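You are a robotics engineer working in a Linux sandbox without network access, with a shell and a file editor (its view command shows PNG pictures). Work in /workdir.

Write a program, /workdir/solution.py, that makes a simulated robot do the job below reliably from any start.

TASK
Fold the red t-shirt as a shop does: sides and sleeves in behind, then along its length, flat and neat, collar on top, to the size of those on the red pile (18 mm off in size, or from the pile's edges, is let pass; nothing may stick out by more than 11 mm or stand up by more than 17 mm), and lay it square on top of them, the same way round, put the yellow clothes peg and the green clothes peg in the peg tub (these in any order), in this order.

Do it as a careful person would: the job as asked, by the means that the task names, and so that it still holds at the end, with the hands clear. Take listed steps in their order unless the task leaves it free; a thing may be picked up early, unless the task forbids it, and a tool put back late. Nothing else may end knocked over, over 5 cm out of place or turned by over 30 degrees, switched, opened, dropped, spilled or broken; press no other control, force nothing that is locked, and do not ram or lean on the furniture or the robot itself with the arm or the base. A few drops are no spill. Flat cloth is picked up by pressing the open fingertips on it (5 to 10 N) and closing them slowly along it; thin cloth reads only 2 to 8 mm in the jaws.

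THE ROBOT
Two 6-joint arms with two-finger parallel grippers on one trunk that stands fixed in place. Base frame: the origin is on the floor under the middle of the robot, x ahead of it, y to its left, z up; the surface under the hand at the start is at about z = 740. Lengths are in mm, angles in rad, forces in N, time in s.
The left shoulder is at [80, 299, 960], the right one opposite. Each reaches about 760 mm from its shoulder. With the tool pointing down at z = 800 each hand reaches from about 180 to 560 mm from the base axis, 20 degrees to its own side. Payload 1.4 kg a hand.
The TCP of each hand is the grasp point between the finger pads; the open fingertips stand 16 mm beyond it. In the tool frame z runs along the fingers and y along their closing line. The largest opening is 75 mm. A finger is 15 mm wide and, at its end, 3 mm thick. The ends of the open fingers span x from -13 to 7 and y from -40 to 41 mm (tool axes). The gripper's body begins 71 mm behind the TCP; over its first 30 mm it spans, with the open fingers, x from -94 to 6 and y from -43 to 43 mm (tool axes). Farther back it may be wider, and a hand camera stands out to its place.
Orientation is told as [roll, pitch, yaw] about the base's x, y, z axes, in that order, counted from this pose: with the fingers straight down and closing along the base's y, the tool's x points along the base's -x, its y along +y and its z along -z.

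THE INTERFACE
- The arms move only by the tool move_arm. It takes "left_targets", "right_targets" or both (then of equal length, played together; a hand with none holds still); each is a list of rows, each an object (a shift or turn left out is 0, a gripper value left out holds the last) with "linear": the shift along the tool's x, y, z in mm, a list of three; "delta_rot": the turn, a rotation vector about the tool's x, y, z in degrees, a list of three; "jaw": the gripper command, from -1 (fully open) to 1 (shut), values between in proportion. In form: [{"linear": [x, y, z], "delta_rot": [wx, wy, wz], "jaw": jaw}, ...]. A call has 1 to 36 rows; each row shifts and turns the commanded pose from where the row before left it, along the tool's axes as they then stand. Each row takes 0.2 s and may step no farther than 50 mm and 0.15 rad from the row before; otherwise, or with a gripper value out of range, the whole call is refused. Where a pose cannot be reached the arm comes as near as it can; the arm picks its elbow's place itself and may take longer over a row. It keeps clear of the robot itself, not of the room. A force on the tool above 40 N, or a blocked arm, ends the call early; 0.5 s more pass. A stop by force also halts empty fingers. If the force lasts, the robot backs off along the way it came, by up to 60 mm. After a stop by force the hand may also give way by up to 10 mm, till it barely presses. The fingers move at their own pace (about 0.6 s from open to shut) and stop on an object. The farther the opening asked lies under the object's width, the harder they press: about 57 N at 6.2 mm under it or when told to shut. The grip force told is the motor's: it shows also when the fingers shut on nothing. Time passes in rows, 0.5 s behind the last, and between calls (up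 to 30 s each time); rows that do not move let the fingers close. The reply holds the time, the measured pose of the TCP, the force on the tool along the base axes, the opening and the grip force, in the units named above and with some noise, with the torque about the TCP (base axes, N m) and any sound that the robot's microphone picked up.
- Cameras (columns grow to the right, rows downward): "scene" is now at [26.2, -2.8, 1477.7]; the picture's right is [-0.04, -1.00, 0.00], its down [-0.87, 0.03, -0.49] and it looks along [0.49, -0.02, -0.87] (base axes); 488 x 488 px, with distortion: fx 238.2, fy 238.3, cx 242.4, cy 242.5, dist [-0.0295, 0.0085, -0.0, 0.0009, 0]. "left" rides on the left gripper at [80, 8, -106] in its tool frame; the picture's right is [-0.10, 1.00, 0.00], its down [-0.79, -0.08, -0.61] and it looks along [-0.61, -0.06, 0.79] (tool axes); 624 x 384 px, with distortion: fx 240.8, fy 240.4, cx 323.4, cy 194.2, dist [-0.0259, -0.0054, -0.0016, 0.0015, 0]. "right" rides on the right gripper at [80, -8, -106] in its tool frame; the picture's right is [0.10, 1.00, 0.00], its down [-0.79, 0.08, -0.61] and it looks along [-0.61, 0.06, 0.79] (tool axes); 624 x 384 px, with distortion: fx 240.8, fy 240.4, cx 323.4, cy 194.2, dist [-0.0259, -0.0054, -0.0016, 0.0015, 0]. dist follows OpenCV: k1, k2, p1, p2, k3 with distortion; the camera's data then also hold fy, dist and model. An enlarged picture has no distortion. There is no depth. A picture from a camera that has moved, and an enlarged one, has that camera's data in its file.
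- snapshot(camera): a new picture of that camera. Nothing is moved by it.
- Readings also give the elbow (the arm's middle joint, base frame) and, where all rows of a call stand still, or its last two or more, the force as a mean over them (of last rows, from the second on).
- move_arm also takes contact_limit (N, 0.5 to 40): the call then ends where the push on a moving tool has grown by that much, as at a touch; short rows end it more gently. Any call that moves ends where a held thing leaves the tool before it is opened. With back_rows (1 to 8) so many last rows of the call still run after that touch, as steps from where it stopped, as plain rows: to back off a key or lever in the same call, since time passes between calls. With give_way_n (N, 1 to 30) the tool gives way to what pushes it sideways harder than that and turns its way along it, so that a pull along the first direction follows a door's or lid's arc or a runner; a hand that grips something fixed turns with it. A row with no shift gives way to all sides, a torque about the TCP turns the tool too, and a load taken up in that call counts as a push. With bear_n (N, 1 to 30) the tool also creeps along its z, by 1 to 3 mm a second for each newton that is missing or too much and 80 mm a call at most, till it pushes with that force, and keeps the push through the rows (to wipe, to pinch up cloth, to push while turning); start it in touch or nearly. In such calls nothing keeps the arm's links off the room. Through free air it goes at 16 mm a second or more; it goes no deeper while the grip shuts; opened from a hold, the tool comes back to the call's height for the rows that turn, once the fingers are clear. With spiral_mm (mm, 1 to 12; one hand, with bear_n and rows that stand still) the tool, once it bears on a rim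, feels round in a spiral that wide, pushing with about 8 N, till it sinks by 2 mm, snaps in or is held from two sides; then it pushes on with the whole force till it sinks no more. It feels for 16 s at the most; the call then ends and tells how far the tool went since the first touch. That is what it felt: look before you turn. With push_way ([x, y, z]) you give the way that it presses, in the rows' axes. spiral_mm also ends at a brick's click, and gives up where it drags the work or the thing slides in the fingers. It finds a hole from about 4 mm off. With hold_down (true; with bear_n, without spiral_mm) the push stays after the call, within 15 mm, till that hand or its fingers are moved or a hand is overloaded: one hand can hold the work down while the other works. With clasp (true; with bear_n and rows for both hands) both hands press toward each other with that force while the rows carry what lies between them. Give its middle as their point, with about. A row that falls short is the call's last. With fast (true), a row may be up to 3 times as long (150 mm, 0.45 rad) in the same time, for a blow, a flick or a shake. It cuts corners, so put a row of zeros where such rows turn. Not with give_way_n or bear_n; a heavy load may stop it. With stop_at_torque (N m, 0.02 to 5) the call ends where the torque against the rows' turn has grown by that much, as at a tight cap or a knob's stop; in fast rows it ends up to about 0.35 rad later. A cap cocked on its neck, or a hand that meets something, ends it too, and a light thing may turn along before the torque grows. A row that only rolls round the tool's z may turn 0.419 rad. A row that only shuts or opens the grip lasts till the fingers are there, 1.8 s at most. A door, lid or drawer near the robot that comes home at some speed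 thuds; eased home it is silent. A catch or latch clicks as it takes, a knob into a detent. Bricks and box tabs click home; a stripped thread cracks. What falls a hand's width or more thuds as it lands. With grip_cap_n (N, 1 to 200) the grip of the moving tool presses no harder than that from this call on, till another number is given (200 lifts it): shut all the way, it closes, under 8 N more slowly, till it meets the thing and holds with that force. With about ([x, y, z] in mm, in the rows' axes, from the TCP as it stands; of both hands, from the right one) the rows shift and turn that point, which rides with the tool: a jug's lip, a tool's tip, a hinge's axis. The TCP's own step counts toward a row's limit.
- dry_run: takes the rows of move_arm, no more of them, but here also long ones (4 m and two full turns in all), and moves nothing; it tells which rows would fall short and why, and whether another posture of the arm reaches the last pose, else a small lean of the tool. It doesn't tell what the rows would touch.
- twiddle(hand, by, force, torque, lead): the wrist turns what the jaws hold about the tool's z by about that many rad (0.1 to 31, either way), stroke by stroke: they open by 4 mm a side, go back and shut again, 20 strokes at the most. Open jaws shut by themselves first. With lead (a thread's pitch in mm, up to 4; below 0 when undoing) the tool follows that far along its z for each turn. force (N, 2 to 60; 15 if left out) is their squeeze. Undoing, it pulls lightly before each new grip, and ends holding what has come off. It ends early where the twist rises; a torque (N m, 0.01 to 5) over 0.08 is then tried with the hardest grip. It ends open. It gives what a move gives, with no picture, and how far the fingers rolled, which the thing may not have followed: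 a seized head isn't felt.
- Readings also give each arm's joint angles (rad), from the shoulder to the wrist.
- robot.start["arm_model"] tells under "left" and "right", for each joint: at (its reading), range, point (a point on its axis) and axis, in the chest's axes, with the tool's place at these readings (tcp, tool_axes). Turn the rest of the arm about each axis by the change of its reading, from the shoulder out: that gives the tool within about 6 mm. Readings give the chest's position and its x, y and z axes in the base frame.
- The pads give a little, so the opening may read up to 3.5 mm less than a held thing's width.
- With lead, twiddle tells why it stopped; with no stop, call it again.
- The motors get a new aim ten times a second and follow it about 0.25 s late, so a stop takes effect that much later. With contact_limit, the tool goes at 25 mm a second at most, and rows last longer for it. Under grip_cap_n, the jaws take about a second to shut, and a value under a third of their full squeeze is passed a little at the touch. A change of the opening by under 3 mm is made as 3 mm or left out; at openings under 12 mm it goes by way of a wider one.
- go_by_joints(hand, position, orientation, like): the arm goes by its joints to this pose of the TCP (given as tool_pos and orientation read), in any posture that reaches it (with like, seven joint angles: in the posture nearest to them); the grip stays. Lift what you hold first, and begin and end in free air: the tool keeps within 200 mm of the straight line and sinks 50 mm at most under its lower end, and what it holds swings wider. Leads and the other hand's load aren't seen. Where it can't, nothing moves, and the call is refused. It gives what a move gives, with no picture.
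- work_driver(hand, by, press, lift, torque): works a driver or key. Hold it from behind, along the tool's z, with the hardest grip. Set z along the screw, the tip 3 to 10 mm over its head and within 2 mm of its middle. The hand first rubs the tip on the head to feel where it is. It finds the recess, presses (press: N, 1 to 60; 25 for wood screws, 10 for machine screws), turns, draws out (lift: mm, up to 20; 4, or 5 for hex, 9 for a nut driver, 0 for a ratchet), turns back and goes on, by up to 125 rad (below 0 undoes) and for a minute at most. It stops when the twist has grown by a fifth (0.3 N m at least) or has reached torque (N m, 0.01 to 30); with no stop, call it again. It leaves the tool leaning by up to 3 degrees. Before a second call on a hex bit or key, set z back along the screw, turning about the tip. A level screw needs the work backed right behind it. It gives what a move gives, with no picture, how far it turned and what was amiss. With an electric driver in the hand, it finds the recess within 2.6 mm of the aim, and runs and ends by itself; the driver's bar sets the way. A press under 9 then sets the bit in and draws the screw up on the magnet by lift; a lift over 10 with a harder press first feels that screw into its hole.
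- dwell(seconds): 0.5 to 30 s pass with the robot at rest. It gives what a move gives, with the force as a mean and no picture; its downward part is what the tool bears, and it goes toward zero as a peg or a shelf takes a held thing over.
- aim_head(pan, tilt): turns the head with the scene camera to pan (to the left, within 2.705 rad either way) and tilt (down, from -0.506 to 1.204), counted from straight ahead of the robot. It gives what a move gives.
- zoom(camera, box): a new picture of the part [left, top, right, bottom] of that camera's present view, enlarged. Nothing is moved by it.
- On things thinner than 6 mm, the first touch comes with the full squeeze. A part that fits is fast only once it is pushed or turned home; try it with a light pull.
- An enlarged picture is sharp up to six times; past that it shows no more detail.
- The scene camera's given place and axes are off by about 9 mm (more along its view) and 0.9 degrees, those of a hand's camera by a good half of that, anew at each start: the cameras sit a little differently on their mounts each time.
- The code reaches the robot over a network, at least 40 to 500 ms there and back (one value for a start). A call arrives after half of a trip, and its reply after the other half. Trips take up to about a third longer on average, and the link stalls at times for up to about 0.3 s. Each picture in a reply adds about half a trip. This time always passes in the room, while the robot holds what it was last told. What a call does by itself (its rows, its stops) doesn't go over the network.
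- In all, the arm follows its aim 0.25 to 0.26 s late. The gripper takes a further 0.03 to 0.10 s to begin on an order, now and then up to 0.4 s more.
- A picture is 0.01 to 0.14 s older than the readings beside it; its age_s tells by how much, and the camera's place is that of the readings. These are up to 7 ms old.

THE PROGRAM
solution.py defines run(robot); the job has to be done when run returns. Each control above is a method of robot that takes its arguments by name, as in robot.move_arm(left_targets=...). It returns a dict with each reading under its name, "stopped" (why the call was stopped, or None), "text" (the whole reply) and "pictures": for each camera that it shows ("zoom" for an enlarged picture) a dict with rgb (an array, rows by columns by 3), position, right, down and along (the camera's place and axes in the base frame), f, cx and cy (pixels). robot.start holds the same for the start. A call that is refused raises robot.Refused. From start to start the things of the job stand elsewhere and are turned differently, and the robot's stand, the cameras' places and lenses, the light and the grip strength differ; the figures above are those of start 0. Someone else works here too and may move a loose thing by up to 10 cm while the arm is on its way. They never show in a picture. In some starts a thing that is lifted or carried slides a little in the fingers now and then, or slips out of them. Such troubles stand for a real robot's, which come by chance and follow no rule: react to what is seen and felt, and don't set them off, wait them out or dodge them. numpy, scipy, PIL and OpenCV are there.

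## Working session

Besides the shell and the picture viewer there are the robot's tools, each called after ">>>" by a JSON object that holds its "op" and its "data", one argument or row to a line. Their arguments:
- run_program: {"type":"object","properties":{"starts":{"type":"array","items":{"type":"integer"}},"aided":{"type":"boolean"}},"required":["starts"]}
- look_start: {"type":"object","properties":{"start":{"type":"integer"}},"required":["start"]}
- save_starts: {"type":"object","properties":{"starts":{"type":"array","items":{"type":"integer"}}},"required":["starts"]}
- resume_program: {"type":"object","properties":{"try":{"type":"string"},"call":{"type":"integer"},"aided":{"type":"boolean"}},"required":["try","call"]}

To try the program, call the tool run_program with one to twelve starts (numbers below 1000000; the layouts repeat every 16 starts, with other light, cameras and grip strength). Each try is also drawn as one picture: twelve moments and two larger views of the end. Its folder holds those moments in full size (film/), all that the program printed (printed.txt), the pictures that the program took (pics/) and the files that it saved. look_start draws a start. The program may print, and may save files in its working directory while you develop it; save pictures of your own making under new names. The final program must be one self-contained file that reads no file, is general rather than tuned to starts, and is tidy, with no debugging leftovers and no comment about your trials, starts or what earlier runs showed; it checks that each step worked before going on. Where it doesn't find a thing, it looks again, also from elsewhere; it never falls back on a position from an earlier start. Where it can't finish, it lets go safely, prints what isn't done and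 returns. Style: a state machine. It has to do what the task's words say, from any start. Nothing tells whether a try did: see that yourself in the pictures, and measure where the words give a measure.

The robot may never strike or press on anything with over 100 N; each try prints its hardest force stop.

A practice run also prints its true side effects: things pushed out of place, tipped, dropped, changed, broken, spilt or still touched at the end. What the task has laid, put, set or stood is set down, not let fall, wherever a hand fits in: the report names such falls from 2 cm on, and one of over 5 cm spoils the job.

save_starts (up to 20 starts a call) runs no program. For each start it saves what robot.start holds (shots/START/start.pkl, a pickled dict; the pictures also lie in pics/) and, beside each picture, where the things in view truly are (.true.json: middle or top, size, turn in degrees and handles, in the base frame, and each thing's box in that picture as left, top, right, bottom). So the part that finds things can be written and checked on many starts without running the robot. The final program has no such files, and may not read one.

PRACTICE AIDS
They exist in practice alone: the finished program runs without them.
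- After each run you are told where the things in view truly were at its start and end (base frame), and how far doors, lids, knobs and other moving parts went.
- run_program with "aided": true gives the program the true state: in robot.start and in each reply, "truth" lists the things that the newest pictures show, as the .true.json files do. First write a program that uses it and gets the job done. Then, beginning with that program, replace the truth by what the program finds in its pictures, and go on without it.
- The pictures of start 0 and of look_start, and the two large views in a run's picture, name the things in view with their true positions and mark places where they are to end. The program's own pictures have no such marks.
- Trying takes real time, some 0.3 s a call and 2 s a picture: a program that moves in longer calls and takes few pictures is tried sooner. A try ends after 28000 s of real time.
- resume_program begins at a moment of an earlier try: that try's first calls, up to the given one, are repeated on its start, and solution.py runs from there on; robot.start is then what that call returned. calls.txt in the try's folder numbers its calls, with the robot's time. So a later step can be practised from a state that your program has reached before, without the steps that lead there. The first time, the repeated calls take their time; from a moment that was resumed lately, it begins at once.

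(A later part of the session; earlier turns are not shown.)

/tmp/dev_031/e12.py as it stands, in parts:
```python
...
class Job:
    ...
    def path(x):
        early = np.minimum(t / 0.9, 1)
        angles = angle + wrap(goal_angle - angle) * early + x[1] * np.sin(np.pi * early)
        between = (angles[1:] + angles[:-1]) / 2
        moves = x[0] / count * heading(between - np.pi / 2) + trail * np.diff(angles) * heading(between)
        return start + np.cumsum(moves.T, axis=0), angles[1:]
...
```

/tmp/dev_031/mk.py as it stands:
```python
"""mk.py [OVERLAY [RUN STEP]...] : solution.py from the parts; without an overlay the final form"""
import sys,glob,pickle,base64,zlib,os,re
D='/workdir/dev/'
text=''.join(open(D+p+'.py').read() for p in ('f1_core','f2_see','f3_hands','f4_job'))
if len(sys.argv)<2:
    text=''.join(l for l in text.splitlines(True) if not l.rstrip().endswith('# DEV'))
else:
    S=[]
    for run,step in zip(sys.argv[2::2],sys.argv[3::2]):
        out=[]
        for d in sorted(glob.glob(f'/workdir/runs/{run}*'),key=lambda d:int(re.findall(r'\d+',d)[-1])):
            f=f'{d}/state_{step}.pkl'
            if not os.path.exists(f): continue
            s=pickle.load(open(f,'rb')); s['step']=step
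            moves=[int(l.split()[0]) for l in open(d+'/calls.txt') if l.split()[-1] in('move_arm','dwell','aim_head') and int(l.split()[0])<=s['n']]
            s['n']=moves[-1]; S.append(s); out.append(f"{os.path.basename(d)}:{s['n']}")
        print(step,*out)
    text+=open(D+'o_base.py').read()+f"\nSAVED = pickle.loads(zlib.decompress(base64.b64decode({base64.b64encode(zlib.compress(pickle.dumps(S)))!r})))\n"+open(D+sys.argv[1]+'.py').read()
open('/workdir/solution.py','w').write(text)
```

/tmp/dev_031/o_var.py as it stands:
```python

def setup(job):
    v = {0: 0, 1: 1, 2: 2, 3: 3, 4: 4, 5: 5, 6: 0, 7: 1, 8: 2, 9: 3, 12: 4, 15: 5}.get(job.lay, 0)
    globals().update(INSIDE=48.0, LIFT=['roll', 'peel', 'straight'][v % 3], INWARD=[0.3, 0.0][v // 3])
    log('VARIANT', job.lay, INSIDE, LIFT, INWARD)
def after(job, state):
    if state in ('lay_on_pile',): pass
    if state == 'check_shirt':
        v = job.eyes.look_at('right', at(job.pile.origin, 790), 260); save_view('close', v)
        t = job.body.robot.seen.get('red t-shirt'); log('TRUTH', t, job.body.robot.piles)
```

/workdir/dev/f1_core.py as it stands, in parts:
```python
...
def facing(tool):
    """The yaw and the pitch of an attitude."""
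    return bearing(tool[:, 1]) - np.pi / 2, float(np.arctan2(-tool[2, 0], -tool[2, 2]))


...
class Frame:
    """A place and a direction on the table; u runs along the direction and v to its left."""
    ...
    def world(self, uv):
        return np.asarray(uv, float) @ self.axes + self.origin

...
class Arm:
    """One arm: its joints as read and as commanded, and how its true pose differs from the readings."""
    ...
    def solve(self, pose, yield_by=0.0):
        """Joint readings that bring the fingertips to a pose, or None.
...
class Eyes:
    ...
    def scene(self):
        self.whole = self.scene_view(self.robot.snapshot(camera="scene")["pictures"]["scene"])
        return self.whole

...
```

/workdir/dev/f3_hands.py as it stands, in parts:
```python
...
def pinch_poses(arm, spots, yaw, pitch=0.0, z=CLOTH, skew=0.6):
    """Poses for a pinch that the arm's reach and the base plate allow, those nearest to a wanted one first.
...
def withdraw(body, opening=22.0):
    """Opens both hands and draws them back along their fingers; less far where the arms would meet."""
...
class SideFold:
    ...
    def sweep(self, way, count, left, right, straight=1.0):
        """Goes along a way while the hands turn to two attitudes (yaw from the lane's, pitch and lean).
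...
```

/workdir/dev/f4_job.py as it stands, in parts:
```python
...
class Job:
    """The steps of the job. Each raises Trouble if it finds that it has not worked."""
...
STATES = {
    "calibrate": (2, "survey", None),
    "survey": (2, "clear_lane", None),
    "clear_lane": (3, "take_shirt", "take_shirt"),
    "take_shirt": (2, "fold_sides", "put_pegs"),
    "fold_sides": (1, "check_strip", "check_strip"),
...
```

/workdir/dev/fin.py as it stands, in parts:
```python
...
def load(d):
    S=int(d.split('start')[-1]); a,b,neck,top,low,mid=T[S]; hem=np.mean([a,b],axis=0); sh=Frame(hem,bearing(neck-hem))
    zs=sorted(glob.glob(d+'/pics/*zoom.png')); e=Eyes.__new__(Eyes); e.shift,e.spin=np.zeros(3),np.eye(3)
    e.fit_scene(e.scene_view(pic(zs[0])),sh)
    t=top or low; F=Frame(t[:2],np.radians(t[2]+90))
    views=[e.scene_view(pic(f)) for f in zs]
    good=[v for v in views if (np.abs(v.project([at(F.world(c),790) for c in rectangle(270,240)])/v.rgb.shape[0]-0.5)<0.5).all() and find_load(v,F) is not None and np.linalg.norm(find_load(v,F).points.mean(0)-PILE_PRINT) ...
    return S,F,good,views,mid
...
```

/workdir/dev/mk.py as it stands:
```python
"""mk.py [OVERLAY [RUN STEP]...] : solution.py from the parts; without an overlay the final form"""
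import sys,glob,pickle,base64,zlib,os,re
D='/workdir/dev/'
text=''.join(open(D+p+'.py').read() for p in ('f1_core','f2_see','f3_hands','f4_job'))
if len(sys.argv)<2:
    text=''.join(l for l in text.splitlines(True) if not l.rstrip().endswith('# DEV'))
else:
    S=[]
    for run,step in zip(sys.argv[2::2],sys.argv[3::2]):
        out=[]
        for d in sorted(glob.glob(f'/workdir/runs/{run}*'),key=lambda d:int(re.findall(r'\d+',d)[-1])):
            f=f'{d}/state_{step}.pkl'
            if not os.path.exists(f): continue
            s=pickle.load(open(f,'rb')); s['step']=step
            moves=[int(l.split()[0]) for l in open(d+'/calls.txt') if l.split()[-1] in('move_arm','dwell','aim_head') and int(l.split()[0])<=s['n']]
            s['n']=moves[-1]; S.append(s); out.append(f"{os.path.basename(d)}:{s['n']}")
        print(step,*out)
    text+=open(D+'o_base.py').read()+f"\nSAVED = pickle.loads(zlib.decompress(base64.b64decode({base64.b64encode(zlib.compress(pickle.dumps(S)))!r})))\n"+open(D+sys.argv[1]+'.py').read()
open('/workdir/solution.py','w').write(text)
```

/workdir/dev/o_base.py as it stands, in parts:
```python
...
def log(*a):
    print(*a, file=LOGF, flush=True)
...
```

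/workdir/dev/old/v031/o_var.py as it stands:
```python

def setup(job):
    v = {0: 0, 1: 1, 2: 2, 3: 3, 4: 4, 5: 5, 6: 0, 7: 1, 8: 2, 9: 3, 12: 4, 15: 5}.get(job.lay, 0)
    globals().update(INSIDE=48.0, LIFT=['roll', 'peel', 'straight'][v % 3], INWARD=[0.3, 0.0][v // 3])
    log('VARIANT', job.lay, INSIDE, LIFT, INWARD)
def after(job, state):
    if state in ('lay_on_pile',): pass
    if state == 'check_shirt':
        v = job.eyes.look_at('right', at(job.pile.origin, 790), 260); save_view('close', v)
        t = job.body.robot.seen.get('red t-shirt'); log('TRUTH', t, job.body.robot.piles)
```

View /tmp/a.png

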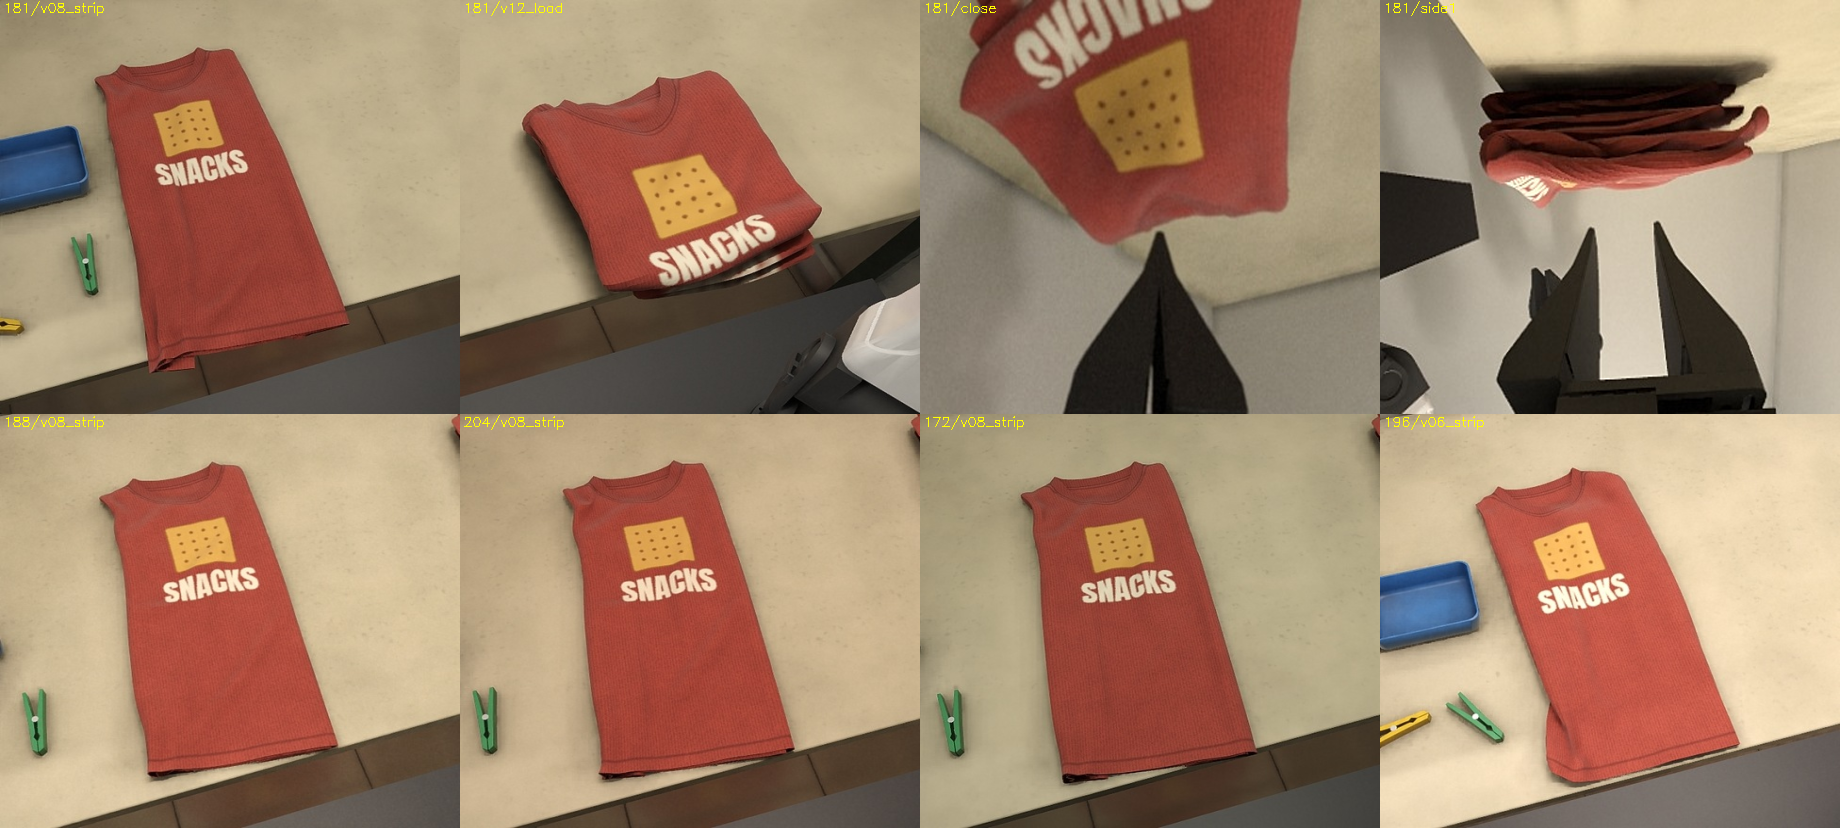

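```bash
cd /workdir; awk '/===== take_shirt/,/===== (fetch_pile|check_strip)/' runs/045_start197/log.txt | cut -c1-220 | head -50; cat dev/t_fake.py dev/fake.py; grep -n "shirt \[" runs/045_start*/log.txt runs/044_start196/log.txt | cut -c1-60,250-
```

```text
===== take_shirt 106 125.4 wall 32534
  #108 t=128.6 move_arm 9  l:w32.1 F[-1.4, 0.8, 0.5] r:w75.0 F[-0.5, 1.2, -0.3]  
  #109 t=128.6 zoom  {'camera': 'scene', 'box': [161, 136, 383, 357]}   
shirt again [-0.   0.2] -0.03160498079860803 1.0
  #111 t=133.1 move_arm 14  l:w38.1 F[1.4, -1.7, 0.4]  
pinch left [ 302.  -181.2  744.2] [-24.4  14.3]
  #113 t=137.3 move_arm 16  l:w4.3 F[-2.7, 5.0, 7.7]  
closed left [-2.  -0.6  1. ] 4.3 [-2.7  5.   7.7]
  #115 t=139.5 move_arm 6  l:w4.1 F[2.1, -4.0, 0.1]  
  #117 t=142.9 move_arm 12  l:w2.7 F[1.7, -1.0, -0.8]  
  #119 t=144.8 move_arm 5  l:w2.7 F[0.3, 0.3, -1.0]  
  #121 t=148.8 move_arm 15  r:w75.0 F[1.4, 0.1, 0.0]  
  #122 t=148.8 snapshot  {'camera': 'right'}   
upper [ 239.9 -181.1  772.5] [ 669.8 -190.7] [ 660.8 -161.5] 3.837273167752806 1.0
  #124 t=151.6 move_arm 7  r:w37.9 F[-1.9, 0.6, -1.4]  
pinch right [ 660.8 -161.5  746.2] [10.2 31.5]
  #126 t=156.0 move_arm 16  r:w2.7 F[-1.2, 0.0, 9.2]  
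closed right [-5.1 -0.6 -2.3] 2.7 [-1.2  0.   9.2]
  #128 t=158.4 move_arm 6  r:w2.7 F[0.6, 0.0, 0.2]  
===== fold_sides 128 158.4 wall 32769
  #130 t=163.9 move_arm 22  l:w2.7 F[2.6, -1.5, 0.1] r:w2.7 F[-2.5, 0.1, 0.3]  
left at [ 298.1   38.9 1138. ] err [ 8.1 -1.1 -2.4] w 2.7 tool z [ 16.6 -67.1 -72.3]
right at [ 728.6   -8.9 1168.7] err [-4.1  3.7 -2.8] w 2.7 tool z [95.  30.6  6.6]
  #132 t=170.5 move_arm 27  l:w2.7 F[1.3, -0.5, -0.3] r:w2.7 F[4.0, 0.8, 1.2]  
left at [ 264.  -217.   957.6] err [ 5.4  3.  -7.4] w 2.7 tool z [ 13.6 -81.2 -56.8]
right at [ 695.2 -271.3  955.9] err [-7.2  1.5 -9.1] w 2.7 tool z [ 71.4   3.3 -69.9]
  #134 t=175.4 move_arm 19  l:w2.5 F[1.8, -1.5, 1.0] r:w2.7 F[-1.4, -0.6, 1.4]  
left at [296.1  -2.8 757.1] err [ 6.3 -7.6  4. ] w 2.5 tool z [-40.5 -25.6 -87.8]
right at [722.9 -47.3 755.1] err [-1.7 -0.5  2.1] w 2.7 tool z [ 84.2   3.7 -53.7]
  #135 t=176.6 move_arm 1  l:w21.6 F[0.6, 0.0, -0.6] r:w21.6 F[-1.2, -0.8, 2.1]  
  #136 t=176.6 dry_run 7    left hand would fall short: row 2, 3 (row 2: the arm would meet the other arm; short by 5.0 mm and 0.0 rad; another posture of the arm reaches the last pose)
barred withdraw (1, 1)
  #137 t=176.6 dry_run 7    left hand would fall short: row 3 (row 3: the arm would meet the other arm; short by 3.0 mm and 0.0 rad; another posture of the arm reaches the last pose)
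barred withdraw (0.5, 1)
  #139 t=179.5 move_arm 7  l:w21.6 F[0.3, -0.6, 0.1] r:w21.6 F[0.3, 0.1, 0.5]  
===== check_strip 139 179.5 wall 32924
import sys; sys.path.insert(0,'/workdir/dev')
from fake import *
from layouts import PILE
import clear, clear2
PILE.update({3:(403,-647,1),10:(340,-651,16),11:(483,-656,7),13:(397,-600,-10),1:(358,-585,5),7:(347,-588,-12),9:(362,-474,13),14:(362,-510,6),8:(361,-420,2)})
RAD=np.array([45,45,47,43,22,14,13,15.]); BP=np.array([55.6,17,17,1,1,13.6,184,876,70,62,0,470])
os.makedirs('/tmp/f',exist_ok=True); os.chdir('/tmp/f'); open('log.txt','w')
m=load(); del sys.modules['sol']
HB = np.array([[-44, 0, -150, 43], [-44, 0, -120, 24], [0, 0, -110, 14], [40, 0, -108, 14], [80, 0, -106, 16],[-16, 0, -45, 15], [-5, 0, 0, 15]] + [[x, y, -85, 15] for x in (-75, -44, -13) for y in (-42, 0, 42)])
def bulk(self, q):
    tcp, tool, points, _ = self.chain(q)
    links = np.vstack([np.linspace(points[j], points[j + 1], count) for j, count in ((1, 9), (2, 9), (3, 3))])
    return np.vstack([np.c_[links, np.full(len(links), 46)], np.c_[tcp + HB[:, :3] @ tool.T, HB[:, 3]]])
m.Arm.bulk=bulk
class F(Fake):
    def move_arm(s,**k):
        n=max(len(k.get(h+'_targets',[])) for h in s.A); G=[]
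        for i in range(n):
            r=Fake.move_arm(s,**{a:v[i:i+1] for a,v in k.items() if a.endswith('targets')}); s.r['time_s']-=0.5
            q={h:np.array(r[h+'_joint angles'])[m.JOINTS] for h in s.A}
            G.append(min([clear.gap(s.A,q['left'],q['right'],RAD,True)]+[(lambda g:(g[0]+8,h+' '+g[1],g[2]))(clear2.bodygap(s.A[h],q[h],BP,True)) for h in s.A])+(i,))
            B=s.A['left'].bulk(q['left']); fr=(B[:,1]+B[:,3]-W['fridge'])[B[:,0]+B[:,3]>270].max(initial=-99)
            if fr>-20: G.append((-fr,'fridge','',i))
        s.r['time_s']+=0.5
        for h in s.A:
            if s.r[h+'_width']<=3: s.r[h+'_width']=18 if W.get('peg') else 6.5
        g=min(G); fr=sys._getframe(1); names=[]
        while fr:
            if fr.f_code.co_filename.endswith('solution.py') and fr.f_code.co_name not in ('g','send','run','follow'): names.append(f'{fr.f_code.co_name}:{fr.f_lineno}')
            fr=fr.f_back
        if g[0]<LIM: print('   gap',round(g[0]),*g[1:],n,*names)
        return dict(s.r)
LIM=float(os.environ.get('LIM',9)); W={}
fr=lambda t:m.Frame(t['centre'],np.radians(t['yaw']))
slide0,grip0=m.slide,m.Body.grip
def slide(body,a,b,*k): slide0(body,a,b,*k); W['pile']=b
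def grip(body,sides,opening,**k):
    if k.get('grip_cap_n')==m.PEG_GRIP:
        p=body.arms['left'].goal()[0]; W['peg']=min(m.PEGS,key=lambda c:np.linalg.norm(W[c].origin-p[:2]))
    elif W.get('peg'):
        p,R=body.arms['left'].goal(); W[W.pop('peg')]=m.Frame(p,m.facing(R)[0])
    return grip0(body,sides,opening,**k)
shove0=m.shove
def shove(body,a,b,*k):
    W["pile"]=shove0(body,a,b,*k); return W['pile']
m.shove=shove
m.slide,m.Body.grip=slide,grip; m.save_view=lambda *a:0
for s in map(int,sys.argv[1:]):
    st=pickle.load(open(f'/workdir/shots/{s}/start.pkl','rb'))
    T={}
    for f in glob.glob(f'/workdir/shots/{s}/pics/*.true.json'):
        for t in json.load(open(f))['things']: T[t['name']]=t
    p=PILE.get(s%16,(420,-660,0)); T['red t-shirt'].setdefault('top_z',0); T['folded red t-shirt']=dict(name='folded red t-shirt',centre=[p[0],p[1],771],yaw=p[2]-90)
    st['truth']=list(T.values())+[dict(name='folded red t-shirt',centre=[p[0],p[1],750],yaw=p[2]-90)]; t=T['red t-shirt']; hem=np.array(t['own_corners'])[:2,:2].mean(0)
    W.clear(); W.update(pile=m.Frame(p,np.radians(p[2])),fridge=T['peg tub']['centre'][1]+260,**{c:fr(T[c+' clothes peg']) for c in m.PEGS})
    m.find_flat_shirt=lambda v: m.Frame(hem,m.bearing(np.array(t['neck'][:2])-hem))
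    m.Eyes.fit_arms=lambda self,shots,shirt:(shirt,0); m.Eyes.fit_scene=lambda *a:0; m.Eyes.fit_mount=lambda *a:0
    m.survey_poses=lambda *a:[]; m.find_table_edge=lambda *a:{5:260,12:246,3:204}.get(s%16,185)
    m.fit_pattern=lambda v,o,g,*a:(g,1)
    m.find_pile=lambda *a:W['pile']; m.find_tub=lambda v:fr(T['peg tub']); m.find_peg=lambda v,c:W[c]
    m.find_load=lambda *a:m.Outline([m.rectangle(85,85)+[-35,0]]); m.find_loaded_pile=lambda *a:W["pile"]
    def outline(view,z,pile=None):
        job=m.JOB[0]
        if z>760: return m.rim(W['pile'],m.PILE)
        P=m.Outline([m.SHIRT]).points; P[:,1]=np.clip(P[:,1],-105,105)
        return job.lane.world(P+[0,3])
    m.cloth_outline=outline
    try: print(s); m.run(F(m,st))
    except Exception as e:
        import traceback; print(s,traceback.format_exc()[-500:])
"""kinematic stand-in to catch coding errors before a real run"""
import sys,pickle,numpy as np,importlib.util,os,json,glob
def load(path='/workdir/solution.py'):
    sp=importlib.util.spec_from_file_location('sol',path); m=importlib.util.module_from_spec(sp); sys.modules['sol']=m; sp.loader.exec_module(m); return m
class Fake:
    class Refused(Exception): pass
    def __init__(s,m,st):
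        s.m=m; s.start=st; s.A={h:m.Arm(h,st) for h in m.SIDES}; s.cmd={h:s.A[h].command for h in s.A}; s.r={k:v for k,v in st.items() if k not in('arm_model','truth')}; s.r.update(text='',stopped=None,time_s=0.); s.trace=[]
    def move_arm(s,**k):
        n=0
        for h in s.A:
            rows=k.get(h+'_targets',[]); n=max(n,len(rows)); assert len(rows)<=36
            for row in rows:
                p,R=s.cmd[h]; d=np.array(row.get('linear',[0,0,0.])); w=np.radians(row.get('delta_rot',[0,0,0.]))
                assert np.linalg.norm(d)<=50 and np.linalg.norm(w)<=0.15
                s.cmd[h]=p,R=p+R@d,R@s.m.turn(w)
                q=s.A[h].unchain(p+R@s.m.TIP,R[None])[0]
                s.r[h+'_joint angles']=list(np.r_[q[:2],0,q[2:]])
                if 'jaw' in row: s.r[h+'_width']=max(3,(1-row['jaw'])*37.5)
        s.r['time_s']+=0.2*n+0.5
        return dict(s.r)
    def dry_run(s,**k): return dict(text='every row is in reach',stopped=None)
    def __getattr__(s,name):
        def f(**k):
            r=dict(s.r); P=dict(s.start['pictures']); P['zoom']=P['scene']; r['pictures']=P; return r
        return f
runs/045_start197/log.txt:58:misfit [10.3  4.6  2.4  2.9  3.
runs/045_start213/log.txt:58:misfit [10.7  6.4  2.9  5.8  1.
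runs/045_start229/log.txt:58:misfit [12.4 12.5  5.4  1.3  3.
runs/045_start261/log.txt:58:misfit [ 9.7 13.1  5.   1.9  5.
runs/044_start196/log.txt:58:misfit [ 9.9  1.9  1.9  4.7  1.
```

```bash
cd /workdir/dev; cat > t_hem.py <<'E'
import sys,pickle; sys.path.insert(0,'/workdir/dev')
src=''.join(l for p in ('f1_core','f2_see','f3_hands') for l in open(f'/workdir/dev/{p}.py') if not l.rstrip().endswith('# DEV')); exec(src)
np.set_printoptions(precision=1,suppress=True)
for d in sys.argv[1:]:
    S=pickle.load(open(f'/workdir/runs/{d}/state_take_shirt.pkl','rb'))
    arm=Arm.__new__(Arm); vars(arm).update(S['arms']['left']); p=S['job']['shirt'][1]; shirt=Frame(p['origin'],p['angle'])
    us=np.arange(13,46,4.0); spots=[shirt.world([u,104]) for u in us]
    print(d,shirt.origin,np.degrees(shirt.angle), 'limits',np.degrees(arm.limits).round().tolist())
    for i,(pt,tool) in islice(pinch_poses(arm,spots,shirt.angle,skew=0.9),4): print('  u',us[i],pt,np.degrees(facing(tool)), np.degrees(arm.solve((pt,tool))))
    for u in (13,21):
      print('  at u',u)
      for i,(pt,tool) in islice(pinch_poses(arm,[shirt.world([u,104])],shirt.angle,skew=0.9),3): print('    ',pt,np.degrees(facing(tool)), np.degrees(arm.solve((pt,tool))))
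E
python3 t_hem.py 045_start197 044_start196 044_start195 043_start178
```

```text
045_start197 [ 282.3 -284.7] -1.4871393915306403 limits [[-144.0, 169.0], [-84.0, 114.0], [31.0, 171.0], [-84.0, 84.0], [6.0, 174.0], [-114.0, 114.0]]
  u 17.0 [ 302.  -181.2  744.2] [-24.4  14.3] [63.4 72.9 38.9 59.7 97.5 35.6]
  u 13.0 [ 298.  -181.1  744.2] [-30.1  14.3] [63.7 71.5 41.9 57.4 96.4 30.3]
  u 17.0 [ 302.  -181.2  744.2] [-30.1  14.3] [63.3 72.4 40.1 58.2 96.3 29.9]
  u 29.0 [ 314.  -181.5  744.6] [-18.7  17.2] [ 63.   71.8  41.3  57.2 100.4  40.5]
  at u 13
     [ 298.  -181.1  744.2] [-30.1  14.3] [63.7 71.5 41.9 57.4 96.4 30.3]
     [ 298.  -181.1  744.2] [-35.9  14.3] [63.7 71.1 42.8 56.2 95.1 24.6]
     [ 298.  -181.1  744.6] [-35.9  17.2] [64.2 66.7 51.7 49.1 96.6 24.8]
  at u 21
     [ 306.  -181.3  744.6] [-30.1  17.2] [63.5 68.6 47.9 51.8 97.9 29.7]
     [ 306.  -181.3  744.2] [-35.9  14.3] [62.9 72.8 39.3 57.9 95.  23.9]
     [ 306.  -181.3  744.6] [-35.9  17.2] [63.4 68.  49.2 50.3 96.4 24. ]
044_start196 [ 227.3 -296.7] -1.5384111740409199 limits [[-144.0, 169.0], [-84.0, 114.0], [31.0, 171.0], [-84.0, 84.0], [6.0, 174.0], [-114.0, 114.0]]
  u 13.0 [ 243.1 -193.1  743.5] [27.1 -8.6] [61.1 74.8 37.9 68.5 81.2 88.1]
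  u 13.0 [ 243.1 -193.1  743.5] [32.8 -8.6] [61.1 71.3 45.1 64.  81.3 93.9]
  u 17.0 [ 247.1 -193.2  743.2] [32.8 -5.7] [61.7 72.2 42.5 65.8 84.1 94.5]
  u 17.0 [ 247.1 -193.2  743.5] [32.8 -8.6] [60.7 72.1 43.4 64.9 81.3 93.6]
  at u 13
     [ 243.1 -193.1  743.5] [27.1 -8.6] [61.1 74.8 37.9 68.5 81.2 88.1]
     [ 243.1 -193.1  743.5] [32.8 -8.6] [61.1 71.3 45.1 64.  81.3 93.9]
     [ 243.1 -193.1  743.9] [ 32.8 -11.5] [60.1 71.3 45.8 63.2 78.4 93. ]
  at u 21
     [ 251.1 -193.3  743.2] [32.8 -5.7] [61.3 73.1 40.7 66.7 84.1 94.1]
     [ 251.1 -193.3  743.5] [32.8 -8.6] [60.3 73.  41.7 65.8 81.3 93.2]
     [ 251.1 -193.3  743.9] [ 32.8 -11.5] [59.4 73.  42.3 65.1 78.4 92.2]
044_start195 [ 243.  -245.5] 0.6872258625646878 limits [[-144.0, 169.0], [-84.0, 114.0], [31.0, 171.0], [-84.0, 84.0], [6.0, 174.0], [-114.0, 114.0]]
  u 17.0 [ 258.8 -141.3  743.5] [ 0.7 -8.6] [58.5 73.5 40.3 71.7 80.6 57.2]
  u 17.0 [ 258.8 -141.3  743.5] [ 6.4 -8.6] [58.2 70.4 46.6 67.8 80.2 62.6]
  u 13.0 [ 254.8 -141.3  743.9] [  6.4 -11.5] [57.7 72.1 43.9 70.  77.7 61.9]
  u 21.0 [ 262.8 -141.2  743.2] [ 0.7 -5.7] [59.  71.3 44.1 68.5 83.  57.8]
  at u 13
     [ 254.8 -141.3  743.9] [  6.4 -11.5] [57.7 72.1 43.9 70.  77.7 61.9]
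     [ 254.8 -141.3  744.2] [  6.4 -14.3] [56.8 75.1 38.8 73.7 75.2 60.8]
     [ 254.8 -141.3  743.9] [ 12.1 -11.5] [57.3 68.8 50.6 65.7 77.3 67.3]
  at u 21
     [ 262.8 -141.2  743.2] [ 0.7 -5.7] [59.  71.3 44.1 68.5 83.  57.8]
     [ 262.8 -141.2  743.2] [ 6.4 -5.7] [58.7 68.9 49.  65.6 82.8 63.2]
     [ 262.8 -141.2  743.5] [ 6.4 -8.6] [57.8 71.3 44.8 68.7 80.3 62.2]
043_start178 [ 248.2 -265. ] 0.2808603038057648 limits [[-144.0, 169.0], [-84.0, 114.0], [31.0, 171.0], [-84.0, 84.0], [6.0, 174.0], [-114.0, 114.0]]
  u 13.0 [ 260.6 -160.9  743.2] [11.7 -5.7] [59.5 73.2 40.8 70.6 87.  73.7]AttributeError: 'NoneType' object has no attribute 'degrees'

The above exception was the direct cause of the following exception:

Traceback (most recent call last):
  File "/workdir/dev/t_hem.py", line 9, in <module>
    for i,(pt,tool) in islice(pinch_poses(arm,spots,shirt.angle,skew=0.9),4): print('  u',us[i],pt,np.degrees(facing(tool)), np.degrees(arm.solve((pt,tool))))
                                                                                                                             ~~~~~~~~~~^^^^^^^^^^^^^^^^^^^^^^
TypeError: loop of ufunc does not support argument 0 of type NoneType which has no callable degrees method
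```

```bash
cd /workdir/dev; cat o_var.py; grep "=====" ../runs/045_start197/log.txt; grep "=====" ../runs/044_start196/log.txt; ls ../shots; python3 - <<'E'
import json,glob
for d in sorted(glob.glob('/workdir/runs/*')):
    try: s=int(d.split('start')[-1])
    except: continue
    if s%16==5:
        f=sorted(glob.glob(d+'/pics/*scene.json'))
        if f: j=json.load(open(f[0])); print(d,j['f'],j['cx'],j['cy'])
E
```

```text
def setup(job): log('VARIANT', job.lay)
def top(job, name):
    t = job.body.robot.seen.get('red t-shirt'); log('TOP', name, t and t['top_z'])
    P = job.body.robot.piles.get(True)
    if t and P:
        F = Frame(P['centre'], np.radians(P['yaw'] + 90)); f = lambda p: np.r_[F.local(np.array(p)), p[2]].round().astype(int).tolist()
        log('REL', name, 'centre', f(t['centre']), 'corners', [f(p) for p in t['corners']], 'own', [f(p) for p in t['own_corners']])
def side(job, name):
    try:
        yaw = job.pile.angle - np.pi / 2
        job.body.travel({'left': (at(job.pile.world([0, 190]), 850), attitude(yaw + 0.15, 1.15))})
        save_view(name, job.eyes.hand_view('left'))
    except Barred as e: log('side barred', e)
_check = Job.check_shirt
def check_shirt(job):
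    try: _check(job)
    finally:
        top(job, 'laid'); side(job, 'side1'); job.park(['left'])
Job.check_shirt = check_shirt
def after(job, state):
    if state == 'return_pile':
        v = job.eyes.look_at('right', at(job.pile.origin, 790), 260); save_view('close', v); top(job, 'end')
===== calibrate 0 0.0 wall 32321
===== survey 82 96.4 wall 32487
===== clear_lane 86 102.5 wall 32493
===== take_shirt 106 125.4 wall 32534
===== fold_sides 128 158.4 wall 32769
===== check_strip 139 179.5 wall 32924
===== fetch_pile 142 184.9 wall 32933
===== take_middle 156 204.4 wall 32972
===== lay_on_pile 171 228.6 wall 33133
===== check_shirt 183 255.2 wall 33459
===== return_pile 192 270.5 wall 33483
===== end 242 340.3 wall 33730
===== calibrate 0 0.0 wall 30426
===== survey 82 79.3 wall 30561
===== clear_lane 86 85.6 wall 30565
===== take_shirt 88 85.6 wall 30567
===== fold_sides 112 119.7 wall 30886
===== fetch_pile 124 149.6 wall 31171
===== take_middle 138 167.2 wall 31206
===== lay_on_pile 153 188.7 wall 31365
===== check_shirt 165 212.7 wall 31683
===== return_pile 174 226.5 wall 31702
===== end 227 287.8 wall 31938
0
1
10
11
111
12
127
13
14
15
2
3
4
5
6
7
71
74
75
78
79
8
9
95
/workdir/runs/006_start5 236.6 242.4 242.5
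/workdir/runs/012_start5 236.6 242.4 242.5
/workdir/runs/013_start5 236.6 242.4 242.5
/workdir/runs/014_start5 236.6 242.4 242.5
/workdir/runs/022_start5 236.6 242.4 242.5
/workdir/runs/023_start5 236.6 242.4 242.5
/workdir/runs/024_start5 236.6 242.4 242.5
/workdir/runs/025_start5 236.6 242.4 242.5
/workdir/runs/026_start5 236.6 242.4 242.5
/workdir/runs/028_start5 236.6 242.4 242.5
/workdir/runs/029_start21 250.1 242.4 242.5
/workdir/runs/030_start5 236.6 242.4 242.5
/workdir/runs/031_start5 236.6 242.4 242.5
/workdir/runs/032_start37 216.9 242.4 242.5
/workdir/runs/033_start53 215.0 242.4 242.5
/workdir/runs/034_start69 201.7 242.4 242.5
/workdir/runs/036_start85 192.1 242.4 242.5
/workdir/runs/037_start5 236.6 242.4 242.5
/workdir/runs/038_start5 236.6 242.4 242.5
/workdir/runs/039_start133 226.9 242.4 242.5
/workdir/runs/040_start149 203.2 242.4 242.5
/workdir/runs/041_start149 203.2 242.4 242.5
/workdir/runs/042_start165 199.8 242.4 242.5
/workdir/runs/043_start181 251.5 242.4 242.5
/workdir/runs/044_start197 219.0 242.4 242.5
/workdir/runs/044_start213 200.1 242.4 242.5
/workdir/runs/044_start229 252.8 242.4 242.5
/workdir/runs/044_start245 215.7 242.4 242.5
/workdir/runs/044_start261 258.3 242.4 242.5
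/workdir/runs/045_start197 219.0 242.4 242.5
/workdir/runs/045_start213 200.1 242.4 242.5
/workdir/runs/045_start229 252.8 242.4 242.5
/workdir/runs/045_start261 258.3 242.4 242.5
```

```bash
cd /workdir/dev; cat > o_hem.py <<'E'

FS = [236.6, 250.1, 216.9, 215.0, 201.7, 192.1, 226.9, 203.2, 219.0, 200.1, 252.8, 258.3]
VARS = [(-0.05, 0, 28), (-0.4, 0.6, 28), (-0.4, 0, 45), (-0.05, 0, 42)]
def setup(job):
    global FRONT_DIPS
    f = job.body.robot.start['pictures']['scene']['f']; job.var = int(np.argmin(np.abs(np.array(FS) - f))) % 4
    import os
    job.var = int(os.environ.get('VAR', job.var))
    FRONT_DIPS = (VARS[job.var][2], 14); log('VARIANT', job.var, VARS[job.var]); print('variant', job.var)
STATES['check_strip'] = (1, None, None)
def fold_sides(self):
    fold = self.fold; pitch, straight, _ = VARS[self.var]
    fold.sweep(fold.hang, 15, (0, 0, -0.7), (0.3, 0.5, 0))
    fold.sweep(fold.lay_side, 20, (0, -0.1, -0.95), (0.15, 0.5, 0))
    fold.sweep(fold.lay_front, 13, (0, pitch, -0.3), (0.3, 0.55, -0.2), straight=straight)
    withdraw(self.body)
Job.fold_sides = fold_sides
E
python3 mk.py o_hem; for v in 0 1 2 3; do VAR=$v LIM=20 timeout 500 python3 t_fake.py 5 2>&1 | tail -8; done
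```

```text
5
variant 0
t 75.20000000000043 undone ['green', 'shirt', 'yellow']
5
variant 1
t 75.20000000000043 undone ['shirt', 'yellow', 'green']
5
variant 2
t 75.20000000000043 undone ['green', 'yellow', 'shirt']
5
variant 3
t 75.20000000000043 undone ['shirt', 'yellow', 'green']
```

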